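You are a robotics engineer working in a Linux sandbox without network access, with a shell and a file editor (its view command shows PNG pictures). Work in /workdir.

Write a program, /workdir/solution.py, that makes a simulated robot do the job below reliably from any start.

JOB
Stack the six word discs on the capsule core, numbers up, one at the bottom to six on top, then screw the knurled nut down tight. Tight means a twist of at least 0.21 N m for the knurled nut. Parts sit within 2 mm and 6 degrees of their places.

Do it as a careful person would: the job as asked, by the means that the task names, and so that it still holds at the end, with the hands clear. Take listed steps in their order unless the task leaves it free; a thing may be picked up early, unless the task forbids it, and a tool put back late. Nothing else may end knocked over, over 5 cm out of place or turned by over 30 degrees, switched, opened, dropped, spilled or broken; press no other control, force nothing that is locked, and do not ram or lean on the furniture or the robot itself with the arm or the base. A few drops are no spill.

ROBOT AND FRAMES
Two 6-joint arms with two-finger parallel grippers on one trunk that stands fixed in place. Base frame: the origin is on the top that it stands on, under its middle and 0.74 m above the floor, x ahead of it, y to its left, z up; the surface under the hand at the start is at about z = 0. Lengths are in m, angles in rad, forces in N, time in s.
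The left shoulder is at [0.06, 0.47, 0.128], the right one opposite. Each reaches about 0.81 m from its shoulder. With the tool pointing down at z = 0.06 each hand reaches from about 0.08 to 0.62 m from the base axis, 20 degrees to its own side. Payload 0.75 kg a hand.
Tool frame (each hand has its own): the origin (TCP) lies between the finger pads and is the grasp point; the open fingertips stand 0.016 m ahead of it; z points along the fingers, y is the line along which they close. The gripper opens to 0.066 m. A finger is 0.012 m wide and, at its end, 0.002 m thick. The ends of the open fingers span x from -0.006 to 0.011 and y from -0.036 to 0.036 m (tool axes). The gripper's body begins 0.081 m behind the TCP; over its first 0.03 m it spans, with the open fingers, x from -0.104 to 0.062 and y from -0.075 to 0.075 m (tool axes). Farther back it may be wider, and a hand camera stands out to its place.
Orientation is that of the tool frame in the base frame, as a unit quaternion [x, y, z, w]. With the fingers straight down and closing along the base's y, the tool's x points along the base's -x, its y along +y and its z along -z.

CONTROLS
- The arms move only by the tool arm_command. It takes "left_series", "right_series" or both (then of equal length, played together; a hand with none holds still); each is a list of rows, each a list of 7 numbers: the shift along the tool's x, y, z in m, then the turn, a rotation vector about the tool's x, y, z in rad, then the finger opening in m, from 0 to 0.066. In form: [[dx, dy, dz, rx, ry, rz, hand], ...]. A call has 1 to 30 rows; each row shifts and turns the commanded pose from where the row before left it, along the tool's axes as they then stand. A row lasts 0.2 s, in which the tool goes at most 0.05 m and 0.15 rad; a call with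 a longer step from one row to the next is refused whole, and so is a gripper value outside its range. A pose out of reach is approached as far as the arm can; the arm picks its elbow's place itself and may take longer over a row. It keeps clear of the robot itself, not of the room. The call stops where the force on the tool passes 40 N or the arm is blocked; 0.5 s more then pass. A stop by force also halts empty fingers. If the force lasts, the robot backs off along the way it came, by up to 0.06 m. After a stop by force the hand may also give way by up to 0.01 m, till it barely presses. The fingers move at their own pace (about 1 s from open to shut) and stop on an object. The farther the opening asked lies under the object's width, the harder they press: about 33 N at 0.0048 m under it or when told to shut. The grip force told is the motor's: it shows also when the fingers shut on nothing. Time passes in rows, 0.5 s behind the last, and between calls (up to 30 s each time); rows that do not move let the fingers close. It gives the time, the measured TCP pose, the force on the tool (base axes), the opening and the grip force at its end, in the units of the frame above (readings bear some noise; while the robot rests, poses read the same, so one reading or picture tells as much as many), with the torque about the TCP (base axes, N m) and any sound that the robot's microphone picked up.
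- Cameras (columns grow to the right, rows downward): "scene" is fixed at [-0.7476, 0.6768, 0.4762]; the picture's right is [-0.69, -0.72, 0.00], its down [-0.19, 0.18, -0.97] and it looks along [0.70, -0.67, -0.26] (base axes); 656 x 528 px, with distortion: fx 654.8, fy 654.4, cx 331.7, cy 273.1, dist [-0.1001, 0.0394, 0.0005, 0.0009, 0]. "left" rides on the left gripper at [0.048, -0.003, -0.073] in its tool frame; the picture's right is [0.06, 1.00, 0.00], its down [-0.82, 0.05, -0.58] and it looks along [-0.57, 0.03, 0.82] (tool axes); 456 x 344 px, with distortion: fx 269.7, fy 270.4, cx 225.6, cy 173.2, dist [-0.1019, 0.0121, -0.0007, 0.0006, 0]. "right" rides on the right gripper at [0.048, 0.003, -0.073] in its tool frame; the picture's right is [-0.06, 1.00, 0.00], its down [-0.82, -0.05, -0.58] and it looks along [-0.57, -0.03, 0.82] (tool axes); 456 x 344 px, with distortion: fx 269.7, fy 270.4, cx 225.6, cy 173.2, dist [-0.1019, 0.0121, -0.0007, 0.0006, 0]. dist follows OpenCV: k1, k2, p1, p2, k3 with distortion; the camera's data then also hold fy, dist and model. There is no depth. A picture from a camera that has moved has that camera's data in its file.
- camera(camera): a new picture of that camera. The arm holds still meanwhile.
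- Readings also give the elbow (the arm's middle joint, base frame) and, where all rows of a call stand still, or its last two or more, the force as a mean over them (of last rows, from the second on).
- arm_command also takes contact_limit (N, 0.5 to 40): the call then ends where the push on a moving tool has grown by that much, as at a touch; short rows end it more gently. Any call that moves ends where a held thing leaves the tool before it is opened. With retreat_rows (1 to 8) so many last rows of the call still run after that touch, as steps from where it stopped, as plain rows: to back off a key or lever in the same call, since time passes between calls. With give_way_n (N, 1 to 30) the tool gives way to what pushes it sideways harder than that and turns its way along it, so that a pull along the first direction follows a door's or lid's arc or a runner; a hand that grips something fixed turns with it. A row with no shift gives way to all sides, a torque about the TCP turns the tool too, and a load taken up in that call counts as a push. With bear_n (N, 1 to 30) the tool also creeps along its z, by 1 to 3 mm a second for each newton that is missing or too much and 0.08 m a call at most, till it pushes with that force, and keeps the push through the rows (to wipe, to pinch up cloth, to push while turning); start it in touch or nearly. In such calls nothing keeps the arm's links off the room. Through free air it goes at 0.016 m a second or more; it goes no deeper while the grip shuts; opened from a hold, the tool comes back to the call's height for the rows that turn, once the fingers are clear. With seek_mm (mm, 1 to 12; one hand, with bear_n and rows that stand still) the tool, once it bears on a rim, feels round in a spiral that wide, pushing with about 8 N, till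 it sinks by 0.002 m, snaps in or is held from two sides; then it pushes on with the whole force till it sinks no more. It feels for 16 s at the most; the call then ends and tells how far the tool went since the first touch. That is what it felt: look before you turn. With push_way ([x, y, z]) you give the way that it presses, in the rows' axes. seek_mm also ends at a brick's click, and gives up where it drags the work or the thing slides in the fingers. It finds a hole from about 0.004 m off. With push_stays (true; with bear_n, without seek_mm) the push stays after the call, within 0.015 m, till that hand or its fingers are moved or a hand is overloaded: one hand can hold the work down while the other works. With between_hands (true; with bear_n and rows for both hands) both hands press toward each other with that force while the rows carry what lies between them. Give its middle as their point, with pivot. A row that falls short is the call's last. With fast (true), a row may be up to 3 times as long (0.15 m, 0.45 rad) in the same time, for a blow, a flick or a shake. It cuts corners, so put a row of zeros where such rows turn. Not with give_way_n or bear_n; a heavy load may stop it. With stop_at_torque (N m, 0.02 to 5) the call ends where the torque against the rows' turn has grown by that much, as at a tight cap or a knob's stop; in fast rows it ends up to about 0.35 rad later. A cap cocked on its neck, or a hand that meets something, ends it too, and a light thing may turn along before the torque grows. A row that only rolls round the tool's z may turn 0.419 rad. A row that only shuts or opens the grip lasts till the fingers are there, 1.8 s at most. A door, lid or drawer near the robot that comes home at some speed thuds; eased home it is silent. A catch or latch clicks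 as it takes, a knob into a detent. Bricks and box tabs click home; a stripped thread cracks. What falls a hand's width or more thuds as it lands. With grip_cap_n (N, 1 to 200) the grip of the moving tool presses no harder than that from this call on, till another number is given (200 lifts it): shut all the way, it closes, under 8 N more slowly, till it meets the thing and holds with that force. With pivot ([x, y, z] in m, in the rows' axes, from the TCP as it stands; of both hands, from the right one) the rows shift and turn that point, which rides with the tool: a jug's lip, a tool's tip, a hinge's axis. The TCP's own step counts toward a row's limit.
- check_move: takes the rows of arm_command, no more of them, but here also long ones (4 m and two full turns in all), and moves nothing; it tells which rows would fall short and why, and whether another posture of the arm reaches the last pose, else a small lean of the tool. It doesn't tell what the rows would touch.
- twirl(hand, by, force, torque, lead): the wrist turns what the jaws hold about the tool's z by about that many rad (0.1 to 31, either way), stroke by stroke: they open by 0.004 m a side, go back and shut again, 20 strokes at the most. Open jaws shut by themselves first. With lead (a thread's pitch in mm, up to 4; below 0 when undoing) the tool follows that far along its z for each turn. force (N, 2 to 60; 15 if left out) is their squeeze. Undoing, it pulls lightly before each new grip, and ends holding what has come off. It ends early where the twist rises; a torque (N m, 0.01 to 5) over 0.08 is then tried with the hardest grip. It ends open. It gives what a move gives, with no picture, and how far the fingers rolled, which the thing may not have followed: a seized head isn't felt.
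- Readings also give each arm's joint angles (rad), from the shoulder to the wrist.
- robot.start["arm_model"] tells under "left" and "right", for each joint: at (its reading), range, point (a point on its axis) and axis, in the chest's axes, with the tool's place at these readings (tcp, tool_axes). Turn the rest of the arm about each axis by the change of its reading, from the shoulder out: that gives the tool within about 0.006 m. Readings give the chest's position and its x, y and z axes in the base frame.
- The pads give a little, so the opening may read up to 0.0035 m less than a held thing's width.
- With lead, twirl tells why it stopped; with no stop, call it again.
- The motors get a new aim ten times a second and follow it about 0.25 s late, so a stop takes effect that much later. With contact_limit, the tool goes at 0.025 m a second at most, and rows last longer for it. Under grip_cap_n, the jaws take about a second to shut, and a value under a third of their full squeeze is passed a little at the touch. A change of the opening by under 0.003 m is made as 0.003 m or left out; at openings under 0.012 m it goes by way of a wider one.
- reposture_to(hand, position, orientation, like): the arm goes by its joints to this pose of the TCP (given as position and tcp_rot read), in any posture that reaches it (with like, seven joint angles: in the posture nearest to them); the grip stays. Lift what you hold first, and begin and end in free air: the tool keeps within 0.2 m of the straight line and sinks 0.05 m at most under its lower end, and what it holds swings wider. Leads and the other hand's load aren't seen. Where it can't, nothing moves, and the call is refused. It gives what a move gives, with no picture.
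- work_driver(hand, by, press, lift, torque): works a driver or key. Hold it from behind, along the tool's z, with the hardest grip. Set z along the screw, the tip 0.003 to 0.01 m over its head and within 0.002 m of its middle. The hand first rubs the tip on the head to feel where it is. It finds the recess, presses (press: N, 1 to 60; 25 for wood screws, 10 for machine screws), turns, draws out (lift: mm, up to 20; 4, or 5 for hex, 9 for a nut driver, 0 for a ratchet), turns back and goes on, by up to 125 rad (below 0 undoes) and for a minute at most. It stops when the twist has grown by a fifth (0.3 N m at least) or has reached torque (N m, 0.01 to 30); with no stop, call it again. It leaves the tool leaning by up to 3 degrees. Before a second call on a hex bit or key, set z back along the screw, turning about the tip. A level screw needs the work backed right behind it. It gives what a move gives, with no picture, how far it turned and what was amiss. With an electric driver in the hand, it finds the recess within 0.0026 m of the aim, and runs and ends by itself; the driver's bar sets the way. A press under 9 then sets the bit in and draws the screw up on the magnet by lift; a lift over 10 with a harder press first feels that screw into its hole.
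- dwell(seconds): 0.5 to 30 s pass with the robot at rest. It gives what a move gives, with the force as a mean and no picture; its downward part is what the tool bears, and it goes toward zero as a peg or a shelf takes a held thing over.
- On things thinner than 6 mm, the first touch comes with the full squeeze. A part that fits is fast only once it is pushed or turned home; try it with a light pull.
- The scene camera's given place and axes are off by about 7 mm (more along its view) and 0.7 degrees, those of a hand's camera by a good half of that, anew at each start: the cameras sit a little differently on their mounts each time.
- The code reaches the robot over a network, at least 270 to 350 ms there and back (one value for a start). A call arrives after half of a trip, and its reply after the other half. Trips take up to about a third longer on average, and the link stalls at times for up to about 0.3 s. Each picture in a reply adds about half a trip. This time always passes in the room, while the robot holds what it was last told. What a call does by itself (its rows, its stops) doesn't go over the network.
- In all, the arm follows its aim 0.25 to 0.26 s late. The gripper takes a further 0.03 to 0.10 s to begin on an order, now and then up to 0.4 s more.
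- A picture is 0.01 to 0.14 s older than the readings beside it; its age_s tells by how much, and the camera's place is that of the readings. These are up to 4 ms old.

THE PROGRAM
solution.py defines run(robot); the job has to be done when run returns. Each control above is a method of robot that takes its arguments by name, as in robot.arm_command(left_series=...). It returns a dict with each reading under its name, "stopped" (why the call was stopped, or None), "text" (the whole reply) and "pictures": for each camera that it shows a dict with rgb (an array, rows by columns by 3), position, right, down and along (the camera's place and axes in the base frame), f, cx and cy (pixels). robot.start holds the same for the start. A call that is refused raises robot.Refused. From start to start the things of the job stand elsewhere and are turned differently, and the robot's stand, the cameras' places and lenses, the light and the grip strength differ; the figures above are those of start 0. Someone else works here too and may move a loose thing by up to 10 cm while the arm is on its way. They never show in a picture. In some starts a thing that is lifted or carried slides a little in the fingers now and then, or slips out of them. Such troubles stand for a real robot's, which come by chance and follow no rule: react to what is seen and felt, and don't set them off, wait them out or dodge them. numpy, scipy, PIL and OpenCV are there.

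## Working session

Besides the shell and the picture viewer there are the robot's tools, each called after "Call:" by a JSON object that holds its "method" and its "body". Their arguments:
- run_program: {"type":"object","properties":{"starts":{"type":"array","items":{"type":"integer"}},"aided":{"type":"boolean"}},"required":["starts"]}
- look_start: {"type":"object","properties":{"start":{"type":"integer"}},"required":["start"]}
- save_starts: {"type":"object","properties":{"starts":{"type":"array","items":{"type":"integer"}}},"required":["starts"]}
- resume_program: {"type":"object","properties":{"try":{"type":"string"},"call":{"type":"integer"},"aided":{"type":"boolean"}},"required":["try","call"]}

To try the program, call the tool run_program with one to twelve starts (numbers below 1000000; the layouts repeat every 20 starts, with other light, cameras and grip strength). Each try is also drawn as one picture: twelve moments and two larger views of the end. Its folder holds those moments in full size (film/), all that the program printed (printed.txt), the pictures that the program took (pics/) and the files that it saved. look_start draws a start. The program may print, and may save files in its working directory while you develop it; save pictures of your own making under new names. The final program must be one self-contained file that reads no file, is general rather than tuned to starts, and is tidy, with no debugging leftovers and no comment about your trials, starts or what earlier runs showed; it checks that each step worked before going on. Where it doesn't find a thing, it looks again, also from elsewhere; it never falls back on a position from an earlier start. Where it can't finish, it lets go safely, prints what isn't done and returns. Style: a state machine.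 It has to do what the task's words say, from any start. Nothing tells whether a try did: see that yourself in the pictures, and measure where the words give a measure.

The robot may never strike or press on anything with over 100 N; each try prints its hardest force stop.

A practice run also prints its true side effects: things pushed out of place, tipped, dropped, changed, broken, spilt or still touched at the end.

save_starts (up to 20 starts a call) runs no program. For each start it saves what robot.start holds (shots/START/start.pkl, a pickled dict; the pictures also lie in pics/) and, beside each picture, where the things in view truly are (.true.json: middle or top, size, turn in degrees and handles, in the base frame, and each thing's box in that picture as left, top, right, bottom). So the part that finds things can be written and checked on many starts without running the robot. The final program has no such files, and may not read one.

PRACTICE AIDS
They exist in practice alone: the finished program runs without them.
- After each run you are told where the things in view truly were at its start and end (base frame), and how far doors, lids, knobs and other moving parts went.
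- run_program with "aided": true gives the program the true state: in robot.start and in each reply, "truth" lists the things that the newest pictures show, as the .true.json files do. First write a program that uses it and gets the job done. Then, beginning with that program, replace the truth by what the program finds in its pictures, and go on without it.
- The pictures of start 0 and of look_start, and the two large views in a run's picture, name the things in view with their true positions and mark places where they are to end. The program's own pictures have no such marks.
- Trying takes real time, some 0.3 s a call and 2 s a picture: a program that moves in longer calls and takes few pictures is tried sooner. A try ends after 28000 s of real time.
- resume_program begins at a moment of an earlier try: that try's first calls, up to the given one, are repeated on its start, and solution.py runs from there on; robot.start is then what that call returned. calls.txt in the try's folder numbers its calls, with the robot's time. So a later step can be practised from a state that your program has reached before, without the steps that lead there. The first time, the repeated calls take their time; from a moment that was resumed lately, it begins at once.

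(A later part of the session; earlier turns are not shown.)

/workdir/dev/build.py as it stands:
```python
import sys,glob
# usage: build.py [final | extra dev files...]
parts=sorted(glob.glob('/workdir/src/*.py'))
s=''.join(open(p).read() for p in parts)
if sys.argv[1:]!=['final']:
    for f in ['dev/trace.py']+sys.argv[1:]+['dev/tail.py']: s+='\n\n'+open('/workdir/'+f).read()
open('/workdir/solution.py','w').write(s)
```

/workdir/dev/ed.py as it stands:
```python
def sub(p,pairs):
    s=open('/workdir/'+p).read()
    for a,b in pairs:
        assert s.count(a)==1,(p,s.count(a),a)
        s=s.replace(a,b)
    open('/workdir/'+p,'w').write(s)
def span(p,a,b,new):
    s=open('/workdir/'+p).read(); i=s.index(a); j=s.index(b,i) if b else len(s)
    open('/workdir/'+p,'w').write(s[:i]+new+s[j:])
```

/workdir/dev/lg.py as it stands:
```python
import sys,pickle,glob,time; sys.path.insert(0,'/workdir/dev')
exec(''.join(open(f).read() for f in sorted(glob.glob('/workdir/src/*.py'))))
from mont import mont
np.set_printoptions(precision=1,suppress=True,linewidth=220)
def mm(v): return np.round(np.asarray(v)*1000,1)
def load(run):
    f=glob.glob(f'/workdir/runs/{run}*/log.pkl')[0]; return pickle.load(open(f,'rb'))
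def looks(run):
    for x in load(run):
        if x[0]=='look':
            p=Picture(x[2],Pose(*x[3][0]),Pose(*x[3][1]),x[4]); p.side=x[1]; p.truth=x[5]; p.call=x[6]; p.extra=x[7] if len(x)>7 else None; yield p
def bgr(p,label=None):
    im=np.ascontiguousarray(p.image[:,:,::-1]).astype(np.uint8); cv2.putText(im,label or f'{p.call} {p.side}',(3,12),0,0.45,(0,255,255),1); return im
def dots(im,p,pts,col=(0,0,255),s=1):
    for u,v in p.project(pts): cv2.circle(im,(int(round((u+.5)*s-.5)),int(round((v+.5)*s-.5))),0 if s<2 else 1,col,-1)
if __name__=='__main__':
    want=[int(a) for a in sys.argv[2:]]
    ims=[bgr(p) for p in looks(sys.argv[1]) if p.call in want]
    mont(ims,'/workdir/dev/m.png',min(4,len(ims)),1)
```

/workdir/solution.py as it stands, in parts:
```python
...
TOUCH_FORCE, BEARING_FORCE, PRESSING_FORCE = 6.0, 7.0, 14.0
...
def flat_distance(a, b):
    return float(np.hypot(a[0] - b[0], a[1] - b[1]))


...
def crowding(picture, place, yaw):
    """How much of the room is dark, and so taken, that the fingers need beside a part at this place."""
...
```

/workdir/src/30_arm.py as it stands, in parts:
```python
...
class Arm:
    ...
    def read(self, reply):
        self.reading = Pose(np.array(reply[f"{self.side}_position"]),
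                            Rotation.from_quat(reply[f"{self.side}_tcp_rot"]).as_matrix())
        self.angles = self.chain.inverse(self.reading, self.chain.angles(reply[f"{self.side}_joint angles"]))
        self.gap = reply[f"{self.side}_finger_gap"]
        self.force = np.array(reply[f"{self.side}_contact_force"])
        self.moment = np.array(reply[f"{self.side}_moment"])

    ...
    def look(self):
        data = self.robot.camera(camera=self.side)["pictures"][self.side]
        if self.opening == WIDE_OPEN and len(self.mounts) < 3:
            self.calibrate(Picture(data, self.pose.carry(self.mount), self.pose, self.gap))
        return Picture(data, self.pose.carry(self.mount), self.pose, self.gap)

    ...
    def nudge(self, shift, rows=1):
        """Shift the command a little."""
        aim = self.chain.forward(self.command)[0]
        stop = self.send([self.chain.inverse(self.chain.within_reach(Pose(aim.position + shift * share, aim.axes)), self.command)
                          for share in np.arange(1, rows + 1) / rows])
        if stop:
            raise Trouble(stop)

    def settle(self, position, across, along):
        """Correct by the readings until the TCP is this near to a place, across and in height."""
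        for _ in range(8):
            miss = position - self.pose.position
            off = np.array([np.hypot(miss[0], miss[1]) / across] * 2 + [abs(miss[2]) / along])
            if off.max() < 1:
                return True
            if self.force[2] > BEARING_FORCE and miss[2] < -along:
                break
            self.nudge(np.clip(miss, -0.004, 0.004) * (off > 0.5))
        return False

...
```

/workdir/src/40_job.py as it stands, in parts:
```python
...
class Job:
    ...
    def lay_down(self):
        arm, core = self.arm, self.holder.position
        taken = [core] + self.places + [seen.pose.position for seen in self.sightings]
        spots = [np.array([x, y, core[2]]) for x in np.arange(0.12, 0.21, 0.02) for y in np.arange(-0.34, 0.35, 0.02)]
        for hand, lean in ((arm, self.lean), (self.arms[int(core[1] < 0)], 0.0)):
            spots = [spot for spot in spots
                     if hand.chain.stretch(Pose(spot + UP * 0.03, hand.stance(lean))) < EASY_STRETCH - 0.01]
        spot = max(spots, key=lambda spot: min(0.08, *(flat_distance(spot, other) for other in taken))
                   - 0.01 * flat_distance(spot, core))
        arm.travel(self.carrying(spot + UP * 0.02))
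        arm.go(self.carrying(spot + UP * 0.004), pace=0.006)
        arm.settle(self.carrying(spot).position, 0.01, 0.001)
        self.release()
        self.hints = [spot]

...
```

```bash
cd /workdir && cat runs/040_start62/trace.txt | cut -c1-200 | head -150; cat dev/g1.py dev/lib.py
```

```text
== RECOVER part 6 [2] t None cpu 0
   [3] grip 66 gap 65.9 force 0.1 at [175.7   5.9  87.8]
   [4] l -> [175.7   5.9  90. ] err [ 2.4 -2.2  2.8] [-0.3  0.2 -0.1] F [ 1.7 -6.8  0.4] gap 65.9
   [5] grip 66 gap 65.9 force 0.0 at [178.1   3.8  92.7]
== INSPECT part 6 [5] t 476.6 cpu 0
   [6] l -> [183.5  35.7 110. ] err [ 2.   0.7 -3.5] [ 0.4  0.3 -0.1] F [ 2.4 -6.  -0.7] gap 65.9
   [7] holder s0.88 v0.74 [182.4   5.    4.1] ax [0.6 0.1] tilt [ 1.  -5.1 -0. ]
   [7] note 6?[138  24   6] 7[138 -64  22]
   [7] plumb disc s0.76 v0.72 holder s0.88 v0.80 change [-0.4  1.1 -0. ] tilt [ 0.7 -4.  -0. ]
   [7] inspected s0.76 v0.72 top [ 1.2  0.6 36.8] False
== FIND_PART part 6 [7] t 478.2 cpu 1
   [8] l -> [180.   76.1 170. ] err [ 0.6 -0.6 -1.7] [ 0.3  0.1 -0.2] F [ 2.3 -8.1  1.2] gap 65.9
   [9] note 6?[131  23   5] 7[134 -57  33]
   [10] l -> [180.    6.1 170. ] err [-2.6 -0.3  0.7] [ 0.5 -0.4 -0.1] F [-2.4  9.3 -2.7] gap 65.9
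   [11] note 6?[136  26   8] 7[136 -60  31]
   [11] arm left lean 0.00 target [135.7  26.    7.8]
== PICK part 6 [11] t 484.9 cpu 3
   [12] l -> [135.7  23.5  79.5] err [-1.1 -0.3  0.4] [-0.9  0.3  0.4] F [ 0.  -2.4  3.5] gap 48.0
   [13] note 7[139 -63  24] 7[139 -63  24] 6?[138  24   7]
   [13] recognised [137.5  24.3   7.4] ax [-0.  0.] overturned True
   [13] yaw -80 crowding [3, 7, 14, 21, 30, 35, 38, 34, 27, 17, 9, 3, 0, 0, 0, 0, 0, 1]
   [14] l -> [135.   23.8  29.4] err [2.3 2.3 0.7] [ 0.4 -0.4 -0.4] F [ 0.4 -1.4  2.5] gap 48.0
   [15] target s0.84 v1.00 [138.8  24.4   7.7] ax [ 0.9 -0.1] tool [ 1.   2.  22.4] ax [ 1.4 -0.1]
   [16] l -> [136.3  24.   19.7] err [-1.2  1.5  0.8] [0.1 0.1 0.2] F [ 0.5 -1.8  7.7] gap 48.0
   [19] settle True miss [-0.9  0.1  0.6] F [-3.4 13.6 10.4]
   [20] target s0.83 v1.00 [139.   24.4   7.7] ax [0.6 0.2] tool [ 3.6  0.3 12.5] ax [ 0.4 -0.3]
   [20] settle True miss [-1.1  0.1  0.6] F [-3.4 13.6 10.4]
   [21] grip 0 gap 28.5 force 32.9 at [136.1  22.9  20.4]
   [22] held s0.81 v0.79 [ 3.3 -0.  12.6] ax [ 0.4 -0.4]
== CARRY part 6 [22] t 503.0 cpu 4
== TURN_OVER part 6 [22] t 503.0 cpu 4
   [23] l -> [160. 200. 200.] err [ 3.2  0.5 -6.2] [ 0.5 -0.1  0.6] F [ 2.5 -5.7  1.2] gap 28.5
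   !![24] arm_command: None {'time': 512.8, 'left hand out of reach, approached as far as the arm can': "row 15 (row 15: the arm can't take that pose from this posture; short by 0.004 m and 0.052 rad)
TURN_OVER, disc 6: a pose is out of the left arm's reach
== RECOVER part 6 [24] t 512.8 cpu 4
== CARRY part 6 [24] t 512.8 cpu 4
== TURN_OVER part 6 [24] t 512.8 cpu 4
   [25] l -> [160. 200. 200.] err [ 0.8 -0.3 -6.5] [ 1.2  0.1 -0.5] F [-1.8  4.6 -3.5] gap 28.3
   [26] bent left q [ 55.  -5. 156. -39. -67. -21.] err [ 2.6  0.6 -1.2] [ 0.5 -0.7 -0.1]
   [27] l -> [160.   0. 170.] err [-7.3  0.3 -3.3] [ 0.3  0.6 -0.2] F [-0.9  4.2  1. ] gap 28.3
   [28] held s0.85 v0.79 [ 3.   0.1 13.3] ax [ 1.1 -0.6]
   [29] r -> [ 160. -200.  200.] err [-1.8  2.2 -5.8] [-0.5 -0.5  0. ] F [-1.9 -3.5 -2.4] gap 48.0
   [30] bent right q [ 56.  -5. 156. -38. -66. 107.] err [ 0.2  1.9 -4. ] [-0.8 -0.6 -0.1]
   [31] r -> [ 115.2 -130.5  163.7] err [1.1 0.9 1.2] [ 1.  -0.2 -0.2] F [ 2.1  3.  -2.9] gap 48.0
   [32] find_offered s0.98 v1.00 expected [-35.9  -3.3 113.7] ax [-0.7  1.8] now [ 20.3  -1.7 107.6] ax [1.5 0.4]
   [33] r -> [ 97.2 -81.4 164.3] err [0.5 0.5 0.1] [-0.5  0.5  0.4] F [ 1.3 -4.5  1.2] gap 48.0
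   [34] fit_offered s0.84 v1.00 expected [ 2.6  0.4 59. ] ax [ 0.4 -0.5] now [-0.3  1.5 60. ] ax [ 3.7 -1. ]
   [35] r -> [ 97.6 -70.5 165.1] err [-0.2  0.1 -0.2] [ 0.2  0.1 -0.1] F [ 0.7 -3.2  3.2] gap 48.0
   [36] fit_offered s0.79 v1.00 expected [ 2.4 -0.  49.4] ax [-0.1  0.2] now [ 1.8  0.2 48.6] ax [-2.9  1.8]
   [37] r -> [100.8 -66.4 166.6] err [-0.9 -0.7  2.3] [ 0.2 -0.1 -0. ] F [-0.8  0.7 -6.1] gap 48.0
   [38] r -> [101.6 -43.9 166.5] err [ 0.7  1.1 -2.2] [-0.6  0.4 -0.1] F [ 0.6 -4.1  1.9] gap 48.0
   [39] target s0.85 v1.00 [101.7 -21.6 165.1] ax [ -2.4 -57.2] tool [ 1.4  1.2 21.1] ax [ 0.1 -2.2]
   [40] r -> [103.8 -31.2 165.2] err [ 0.4  0.1 -1.4] [-0.2  0.3 -0.1] F [ 0.4 -3.8  2.3] gap 48.0
   [40] settle True miss [ 0.4  0.1 -1.4] F [ 0.4 -3.8  2.3]
   [41] target s0.86 v1.00 [102.1 -21.8 164.7] ax [ -2.5 -57.2] tool [2.5 1.  9.2] ax [ 0.3 -2.9]
   [41] settle True miss [-0.1  0.3 -1. ] F [ 0.4 -3.8  2.3]
   [42] grip 0 gap 28.6 force 33.1 at [104.2 -30.4 164.3]
   [43] grip 66 gap 65.9 force 0.1 at [152.9  -1.8 166.6]
   [44] l -> [152.9 125.  166.6] err [0.7 3.2 4. ] [-0.6  0.2 -0.2] F [ 1.9 -5.4 -4.4] gap 65.9
   [45] bent left q [ 67. -12. 110.   3.  84.  24.] err [ 1.3  2.9 -9.1] [1.5 0.2 0.1]
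   [46] l -> [240. 380. 220.] err [ 2.4  0.1 -0.2] [-0.3 -0.9 -0. ] F [ 1.7 -1.2 -0.9] gap 65.9
   [47] r -> [ 104.2 -125.   164.3] err [ 0.3 -3.2  2.5] [ 0.8 -0.5  0.2] F [ 1.8  3.8 -4.2] gap 28.6
   [48] bent right q [ 70. -12. 111.  -1.  83. -20.] err [  0.7  -0.1 -10.7] [-1.4 -0.4 -0.2]
   [49] r -> [ 160. -200.  200.] err [0.  1.4 0.1] [-0.2  0.   0.3] F [ 0.3  0.5 -3.3] gap 28.6
   [50] held s0.88 v0.77 [ 2.1 -0.   9.3] ax [ 0.6 -1. ]
== SET_DOWN part 6 [50] t 573.3 cpu 6
   [51] r -> [179.8  82.2  36.7] err [ 3.9 -0.4 -0.9] [-0.3 -0.   0.2] F [0.5 1.6 1.8] gap 28.6
   [52] r -> [179.8  82.2  20.7] err [ 1.2  0.1 -1.1] [-0.5 -0.   0.1] F [-0.5 -3.6  1. ] gap 28.6
   [54] settle True miss [1.1 0.8 0.7] F [0.2 4.1 6.5]
   [55] grip 66 gap 65.0 force 0.0 at [164.7  84.6  17.6]
== FIND_PART part 6 [55] t 584.2 cpu 6
   [56] r -> [ 240. -380.  220.] err [-1.7 -3.1 -3.4] [ 0.6 -0.5 -0.1] F [2.9 1.2 0.2] gap 65.6
   [57] l -> [180. 150. 170.] err [-2.9 -0.2 -1.8] [0.7 0.5 0.3] F [-2.1  6.  -2.1] gap 65.9
   [58] note 7[129 -62  26] 6[173  70  -3]
   [59] l -> [180.  80. 170.] err [-2.6  0.8 -0.3] [0.3 0.3 0.1] F [-1.9  6.9 -2.7] gap 65.9
   [60] note 7[129 -71  14] 6[177  76   2]
   [60] arm left lean 0.00 target [176.6  75.8   1.9]
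== PICK part 6 [60] t 597.0 cpu 8
   [61] l -> [176.6  73.3  79.5] err [ 3.1 -2.   2.6] [-0.5 -0.3 -0.3] F [ 0.5 -0.8  3. ] gap 48.0
   [62] note 6[180  77   6] 7[134 -83   6]
   [62] recognised [179.8  77.2   6. ] ax [0.1 0.1] overturned False
   [62] yaw -0 crowding [0, 0, 0, 0, 0, 0, 1, 6, 13, 21, 27, 31, 28, 21, 15, 8, 4, 0]
   [63] l -> [179.8  74.7  28. ] err [ 2.5  1.3 -1.2] [ 0.  -0.1  0.2] F [-0.3 -0.6  3.9] gap 48.0
   [64] target s0.87 v1.00 [181.5  78.1   6.7] ax [0.7 0.3] tool [ 2.1 -0.8 20.1] ax [0.3 0.8]
   [65] l -> [181.5  75.6  18.7] err [1.3 0.7 1.2] [ 0.3 -0.2  0.1] F [ 0.7  1.8 12.7] gap 48.0
   [73] settle False miss [1.  0.6 1.2] F [ 0.6 14.2 30.2]
   [74] target s0.77 v1.00 [181.2  78.5   6.6] ax [0.7 0.2] tool [ 2.2 -1.5 13.3] ax [0.5 1.3]
   !![77] arm_command: stopped in row 1 (left hand): the force on the tool passed its limit at 45 N (the readings are from after the stop); the commanded pose is now the measured one {'time': 620.0, '
PICK, disc 6: stopped in row 1 (left hand): the force on the tool passed its limit at 45 N (the readings are from after the stop); the commanded pose is now the measured one
== RECOVER part 6 [77] t 620.0 cpu 10
   [78] grip 48 gap 48.0 force 0.0 at [182.8  76.1  20.1]
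   [79] l -> [182.8  76.1  90. ] err [-1.6  1.3 -3.4] [0.2 0.3 0.2] F [-2.   5.5 -1.2] gap 48.0
   [80] grip 66 gap 65.9 force 0.2 at [181.6  77.   86.7]
== INSPECT part 6 [80] t 625.0 cpu 10
   [81] l -> [181.5  34.7 110. ] err [-0.   0.  -0.4] [ 0.  -0.2 -0.5] F [-3.1  7.6 -1. ] gap 65.9
   [82] holder s0.89 v0.78 [181.6   5.3   3.9] ax [1.2 0.1] tilt [ 0.8 -5.2 -0. ]
   [82] note 7[139 -62  25]
   [82] plumb disc s0.76 v0.72 holder s0.89 v0.79 change [-0.5  0.8 -0. ] tilt [ 0.3 -4.4  0. ]
   [82] inspected s0.76 v0.72 top [ 0.7  1.5 38.2] False
== FIND_PART part 6 [82] t 627.3 cpu 10
   [83] l -> [182.7 146.1 170. ] err [-1.6 -1.3  0.9] [-0.6  0.1  0.1] F [ 2.  -7.5  0.7] gap 65.9
   [84] note 6[175  72   5] 7[134 -52  38] 7[128 -81  12]
   [85] l -> [182.7  76.1 170. ] err [0.4 0.4 0.9] [0.2 0.4 0.1] F [-2.5  7.1 -2.4] gap 65.9
   [86] note 6[178  75   2] 7[133 -64  26]
   [86] arm left lean 0.00 target [177.9  74.8   2.5]
== PICK part 6 [86] t 634.4 cpu 12
   [87] l -> [177.9  72.3  79.5] err [1.3 0.4 2.5] [0.1 0.1 0.4] F [-0.4 -1.5  4.2] gap 48.0
   [88] note 6[180  77   7]
   [88] recognised [180.2  76.9   6.9] ax [0.  0.1] overturned False
   [88] yaw 40 crowding [0, 0, 0, 0, 0, 0, 2, 7, 13, 24, 31, 32, 29, 22, 15, 8, 4, 0]
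   [89] l -> [181.8  75.   28.9] err [ 0.1  0.4 -1.1] [-0.3 -0.3  0.6] F [0.  0.2 2.8] gap 48.0
   [90] target s0.88 v1.00 [181.5  77.7   6.7] ax [-0.3  1.3] tool [ 2.2  1.2 21.1] ax [0.8 0.6]
   [91] l -> [183.1  75.8  18.7] err [-0.7 -0.6  1.5] [ 0.1 -0.1 -0.5] F [-1.   3.4  5.9] gap 48.2
   [91] settle True miss [-0.7 -0.6  1.5] F [-1.   3.4  5.9]
   [92] target s0.85 v1.00 [181.4  78.    7.1] ax [0.1 0.7] tool [ 2.7  1.  13.1] ax [0.5 0.7]
   [92] settle True miss [-0.6 -0.8  1.1] F [-1.   3.4  5.9]
   [93] grip 0 gap 28.6 force 32.9 at [180.4  73.   20. ]
   [94] held s0.80 v0.79 [ 2.7 -0.1 12.8] ax [0.6 0. ]
== CARRY part 6 [94] t 648.0 cpu 14
   [95] l -> [182.4   2.8  94.1] err [ 5.9  2.4 -4.3] [ 1.  -0.4  0.4] F [-2.1  9.7 -1.3] gap 28.6
   [96] held s0.86 v0.78 [ 2.8 -0.1 12.8] ax [ 0.2 -0.1]
   [96] holder s0.89 v0.63 [183.5   5.1   4.3] ax [-0.  0.]
== ALIGN part 6 [96] t 652.5 cpu 14
   [97] l -> [183.5   3.2  83. ] err [-3.  -0.7  0.3] [-0.4  0.1  0.1] F [0.1 0.5 2.3] gap 28.6
   [97]     e [-3.  -0.8 15.2] F [0.1 0.5 2.3]
   [98]     e [-0.   0.1 14.8] F [-0.4  2.   0.7]
   [99]     e [ 0.1  0.7 13.3] F [-1.6  2.4  1.7]
   [100]     e [-0.2  0.8 10.2] F [-1.7  4.9  2.2]
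   [101] held s0.93 v0.79 [ 2.9 -0.1 12.5] ax [-0.2  0.3]
   [101] holder s0.87 v0.61 [184.1   4.8   4.2] ax [-0.  0.]
   [101]     e [-0.7  1.2 10.5] F [-1.7  4.9  2.2]
   [102]     e [-0.6  1.5  8.4] F [-1.3  7.4 -0.3]
   [103]     e [-0.7 -0.1  6.1] F [-1.5  8.5  0.8]
   [104]     e [-0.3 -1.2  5.8] F [-2.2  4.8  1. ]
   [105] held s0.93 v0.78 [ 2.9 -0.1 12.4] ax [-0.3  0.1]
   [105] holder s0.85 v0.62 [184.1   4.8   4.2] ax [-0.  0.]
   [105]     e [-0.2 -1.1  5.9] F [-2.2  4.8  1. ]
== THREAD_DISC part 6 [105] t 661.9 cpu 14
   [105]     e [-0.2 -1.1  5.9] F [-2.2  4.8  1. ]
   [106]     e [ 0.1 -1.9  5.4] F [ 0.9 -3.8  2.5]
   [107]     e [-0.2 -0.2  2.1] F [ 2.1 -4.7  2.3]
   [108]     e [ 0.2  0.9 -0.6] F [ 1.7 -6.8  1.8]
   [109]     e [ 0.2  1.  -0.7] F [-1.4  2.5 -1.8]
   [110]     e [ 0.5 -0.1  0.8] F [-3.   8.4 -0.9]
   [111]     e [ 0.6 -0.3  1.1] F [0.  1.3 1. ]
   [112]     e [ 0.6 -0.4  1. ] F [-0.3  2.2  0.6]
   [113]     e [ 0.8 -0.8  0.9] F [-0.1 -0.2  1.8]
   [114]     e [ 0.7 -0.6  0.5] F [ 0.8 -3.3  3.9]
   [115]     e [ 0.5 -0.2 -0.5] F [ 1.  -3.9  1.7]
   [116]     e [ 0.1  1.1 -3.2] F [ 2.1 -5.5  1. ]
exec(open('/workdir/dev/lib.py').read())
ims=[]
for p in pics(sys.argv[1]):
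    if int(sys.argv[2])<=p.call<=int(sys.argv[3]):
        print(p.call,p.state,mm(p.tool.position),' | '.join('%s %s y%.0f t%s'%(t['name'].split()[1][:4],(np.array(t['centre'])*1000).round().astype(int),t['yaw'],t['tilt']) for t in p.truth or [] if t['name'] in('knurled nut','capsule core') or (t['name']=='word disc' and t['centre'][2]>0.0365)))
        ims.append(bgr(p))
mont(ims[:12],'/workdir/dev/m.png',4,1)
exec(open('/workdir/dev/lg.py').read().split("if __name__")[0])
def pics(run):
    """pictures with the state, part and last known holder"""
    part=st=holder=None
    for x in load(run):
        if x[0]=='state': st,part=x[1],x[2]; holder=x[4] and Pose(*x[4])
        if x[0]=='look':
            p=Picture(x[2],Pose(*x[3][0]),Pose(*x[3][1]),x[4]); p.side=x[1]; p.truth=x[5]; p.call=x[6]; p.run=run; p.state=st; p.part=part; p.holder=holder; yield p
def held_sets(run):
    cur=None; out=[]
    for p in pics(run):
        if 0.02<p.gap<0.032:
            if p.state=='PICK': cur=(p.part,p,[]); out.append(cur)
            elif cur: cur[2].append(p)
    return out
def zoom(p,pos,pts=None,k=4,w=60,label=''):
    px=p.project(pos); M=np.array([[k,0,w*k-k*px[0]],[0,k,w*k-k*px[1]]]); im=cv2.warpAffine(bgr(p,' '),M,(int(2*w*k),int(2*w*k)),flags=cv2.INTER_CUBIC)
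    if pts is not None:
        for u,v in p.project(pts)@M[:,:2].T+M[:,2]: cv2.circle(im,(int(round(u)),int(round(v))),1,(0,0,255),-1)
    cv2.putText(im,'%s %d %s'%(p.run[4:],p.call,label),(2,12),0,.45,(0,255,255),1); return im
```

```bash
cd /workdir && python dev/g1.py 038_start63 58 84 && cp dev/m.png dev/m1.png && python dev/g1.py 040_start62 52 94 && cp dev/m.png dev/m2.png; tail -20 runs/038_start63/printed.txt; grep -n "reach" runs/040_start62/trace.txt | cut -c1-900
```

```text
58 FIND_PART [180.3 -49.5 170.1] nut [ 231 -139    7] y-151 t0 | core [235  50  28] y-90 t0
60 FIND_PART [179.   19.8 169.7] nut [ 231 -139    7] y-151 t0 | core [235  50  28] y-90 t0
62 FIND_PART [236.6  46.3 140.1] nut [ 231 -139    7] y-151 t0 | core [235  50  28] y-90 t0
64 PICK [166.4  25.2  80.5] nut [ 231 -139    7] y-151 t0 | core [235  50  28] y-90 t0
66 PICK [160.7  24.   23.4] nut [ 231 -139    7] y-151 t0 | core [235  50  28] y-90 t0
71 INSPECT [238.2   2.7 130. ] nut [ 231 -139    7] y-151 t0 | core [235  50  28] y-90 t0
73 FIND_PART [177.8 -43.8 168.8] nut [ 231 -139    7] y-151 t0 | core [235  50  28] y-90 t0
75 FIND_PART [179.8  22.8 170.2] nut [ 231 -139    7] y-151 t0 | core [235  50  28] y-90 t0
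77 FIND_PART [ 179.4 -139.5  170.4] nut [ 231 -139    7] y-151 t0 | core [235  50  28] y-90 t0
79 FIND_PART [178.3 -69.3 168.2] nut [ 231 -139    7] y-151 t0 | core [235  50  28] y-90 t0
81 PICK [173.  -67.7  80.9] nut [ 231 -139    7] y-151 t0 | core [235  50  28] y-90 t0
83 PICK [168.9 -70.2  26.1] nut [ 231 -139    7] y-151 t0 | core [235  50  28] y-90 t0
58 FIND_PART [177.1 149.8 168.2] nut [141 -74   7] y158 t0 | core [185   0  28] y-90 t0
60 FIND_PART [177.4  80.8 169.7] nut [141 -74   7] y158 t0 | core [185   0  28] y-90 t0
62 PICK [179.7  71.3  82.1] nut [141 -74   7] y158 t0 | core [185   0  28] y-90 t0
64 PICK [182.3  76.   26.8] nut [141 -74   7] y158 t0 | core [185   0  28] y-90 t0
74 PICK [182.5  76.2  19.9] nut [141 -74   7] y158 t0 | core [185   0  28] y-90 t0
82 INSPECT [181.5  34.7 109.6] nut [141 -74   7] y158 t0 | core [185   0  28] y-90 t0
84 FIND_PART [181.1 144.8 170.9] nut [141 -74   7] y158 t0 | core [185   0  28] y-90 t0
86 FIND_PART [183.1  76.5 170.9] nut [141 -74   7] y158 t0 | core [185   0  28] y-90 t0
88 PICK [179.2  72.7  82. ] nut [141 -74   7] y158 t0 | core [185   0  28] y-90 t0
90 PICK [181.9  75.4  27.8] nut [141 -74   7] y158 t0 | core [185   0  28] y-90 t0
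92 PICK [182.4  75.2  20.2] nut [141 -74   7] y158 t0 | core [185   0  28] y-90 t0
94 PICK [180.4  73.   20. ] nut [141 -74   7] y158 t0 | core [185   0  28] y-90 t0
PICK, disc 2: it does not show under the fingers
Not done: stacking disc 3, stacking disc 4, stacking disc 5, stacking disc 6, screwing the knurled nut down tight
33:   !![24] arm_command: None {'time': 512.8, 'left hand out of reach, approached as far as the arm can': "row 15 (row 15: the arm can't take that pose from this posture; short by 0.004 m and 0.052 rad)"}
34:TURN_OVER, disc 6: a pose is out of the left arm's reach
```

View /workdir/dev/m1.png

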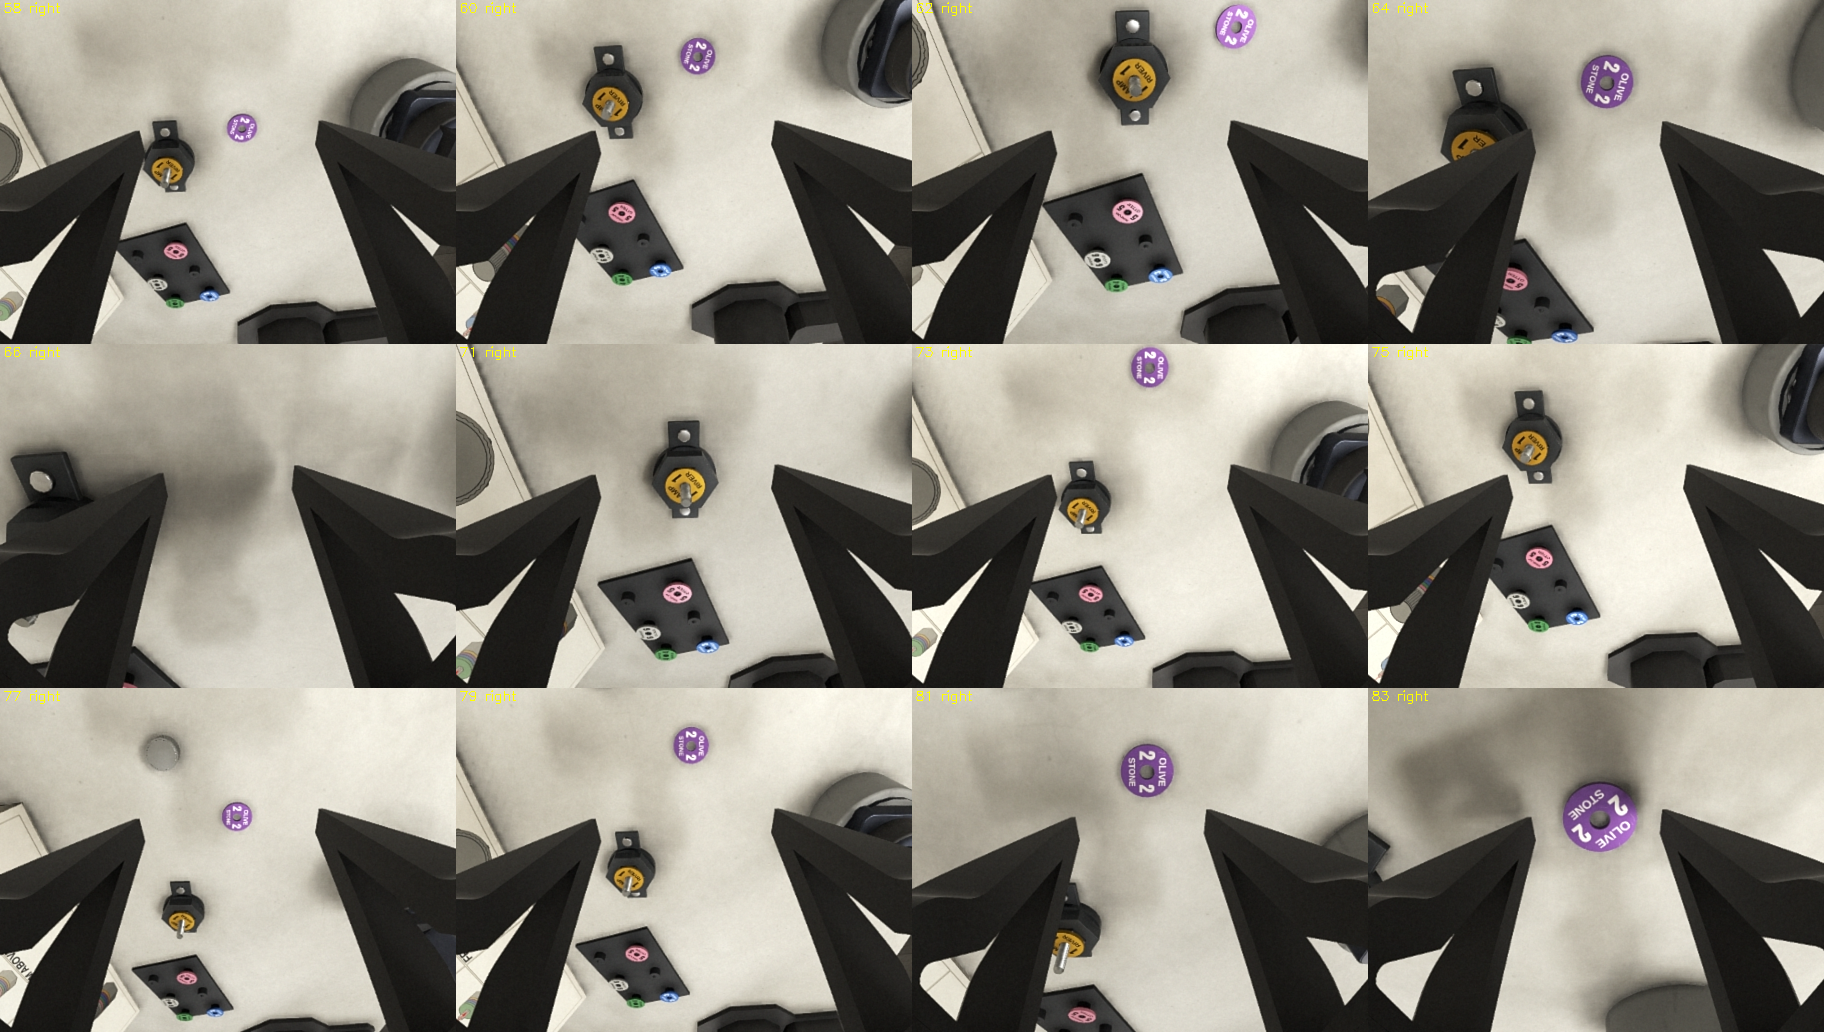

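View /workdir/dev/m2.png

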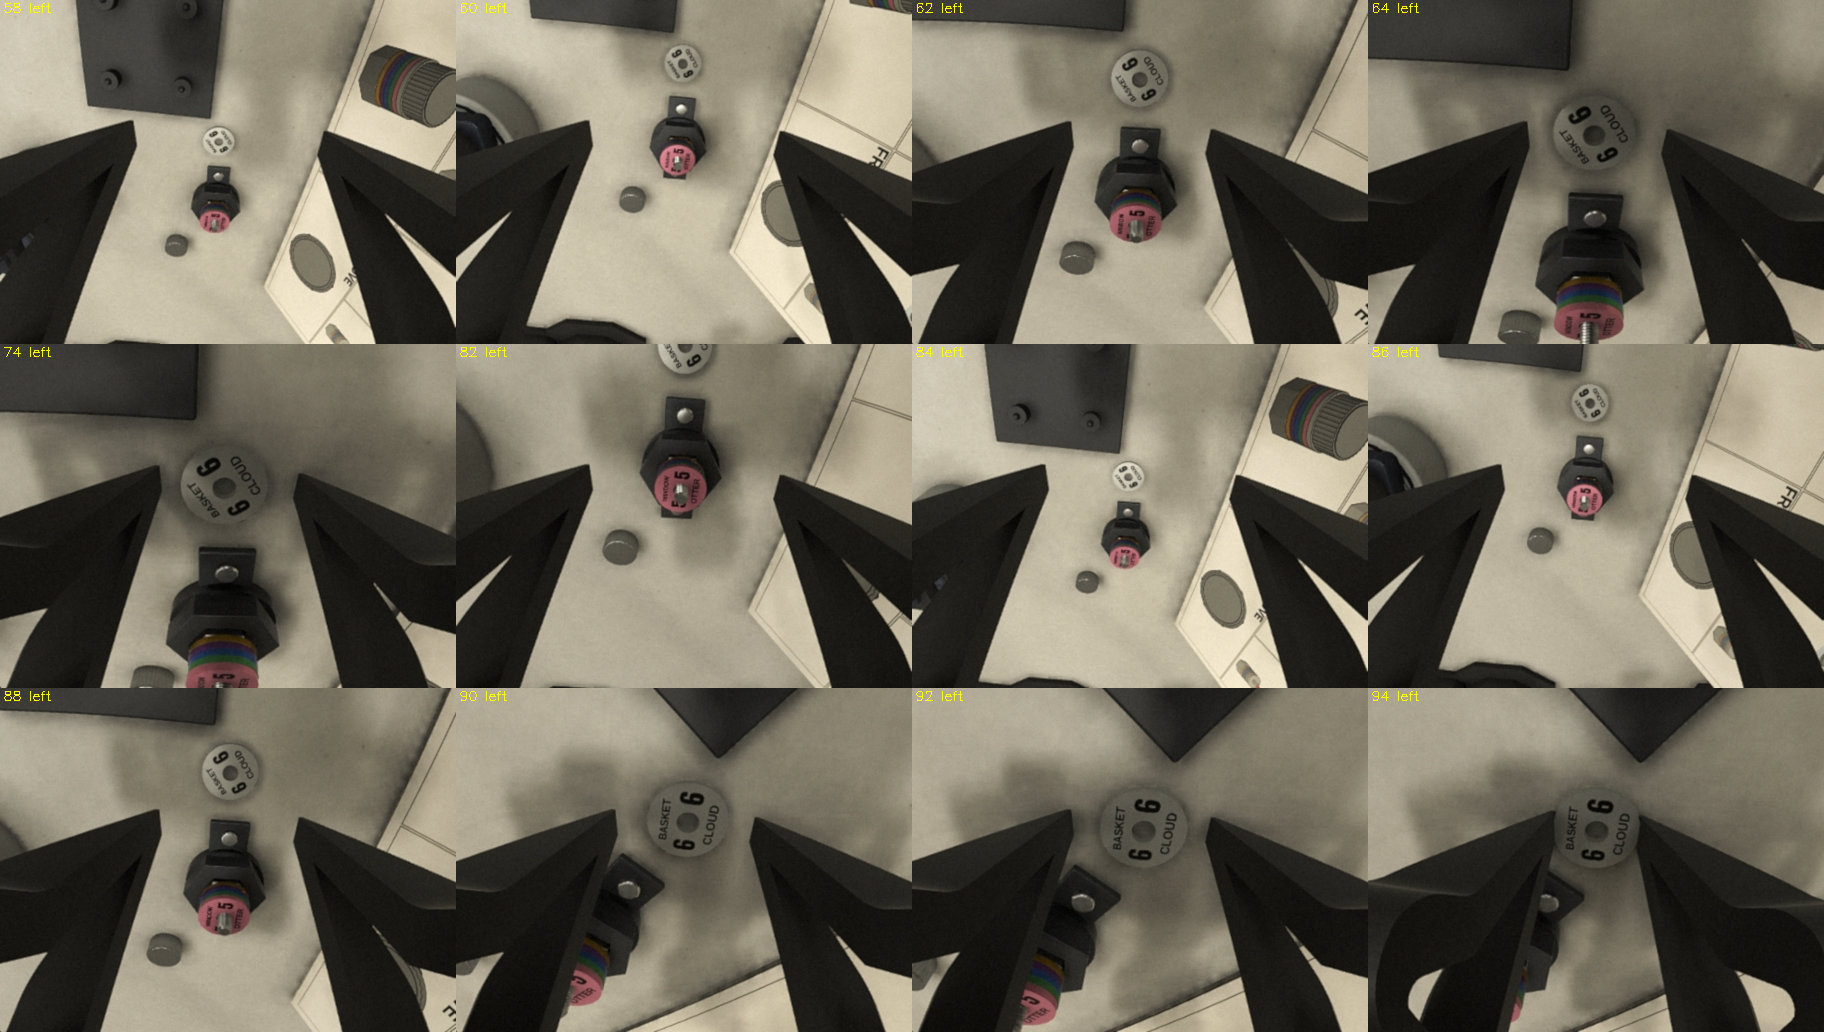

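```bash
cd /workdir && cat > /tmp/e.py <<'EOF'
exec(open('dev/ed.py').read())
sub('src/30_arm.py',[('''            if self.force[2] > BEARING_FORCE and miss[2] < -along:
                break
            self.nudge(np.clip(miss, -0.004, 0.004) * (off > 0.5))
''','''            shift = np.clip(miss, -0.004, 0.004) * (off > 0.5)
            if self.force[2] > BEARING_FORCE:
                if miss[2] < -along:
                    break
                shift[2] = max(shift[2], 0.0007 * (self.force[2] > PRESSING_FORCE))
            self.nudge(shift)
''')])
sub('src/40_job.py',[('''        arm, core = self.arm, self.holder.position
        taken =''','''        """Choose a spot that is within reach, far from the other parts and seen to be bare, and let go on it."""
        arm, core, picture = self.arm, self.holder.position, self.arm.look()
        taken ='''),
('''                   - 0.01 * flat_distance(spot, core))
''','''                   - 0.01 * flat_distance(spot, core)
                   - 0.05 * (crowding(picture, spot, 0.0) + crowding(picture, spot, np.pi / 2)))
''')])
EOF
python /tmp/e.py && python dev/build.py && python -c "import ast;ast.parse(open('solution.py').read())"; grep -l "left the tool\|does not show between" runs/02[467]*/trace.txt; grep -c "SET_DOWN" runs/02[467]*/trace.txt | grep -v ":0"
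```

```text
runs/026_start101/trace.txt
runs/027_start118/trace.txt
runs/024_start56/trace.txt:1
runs/027_start113/trace.txt:1
```

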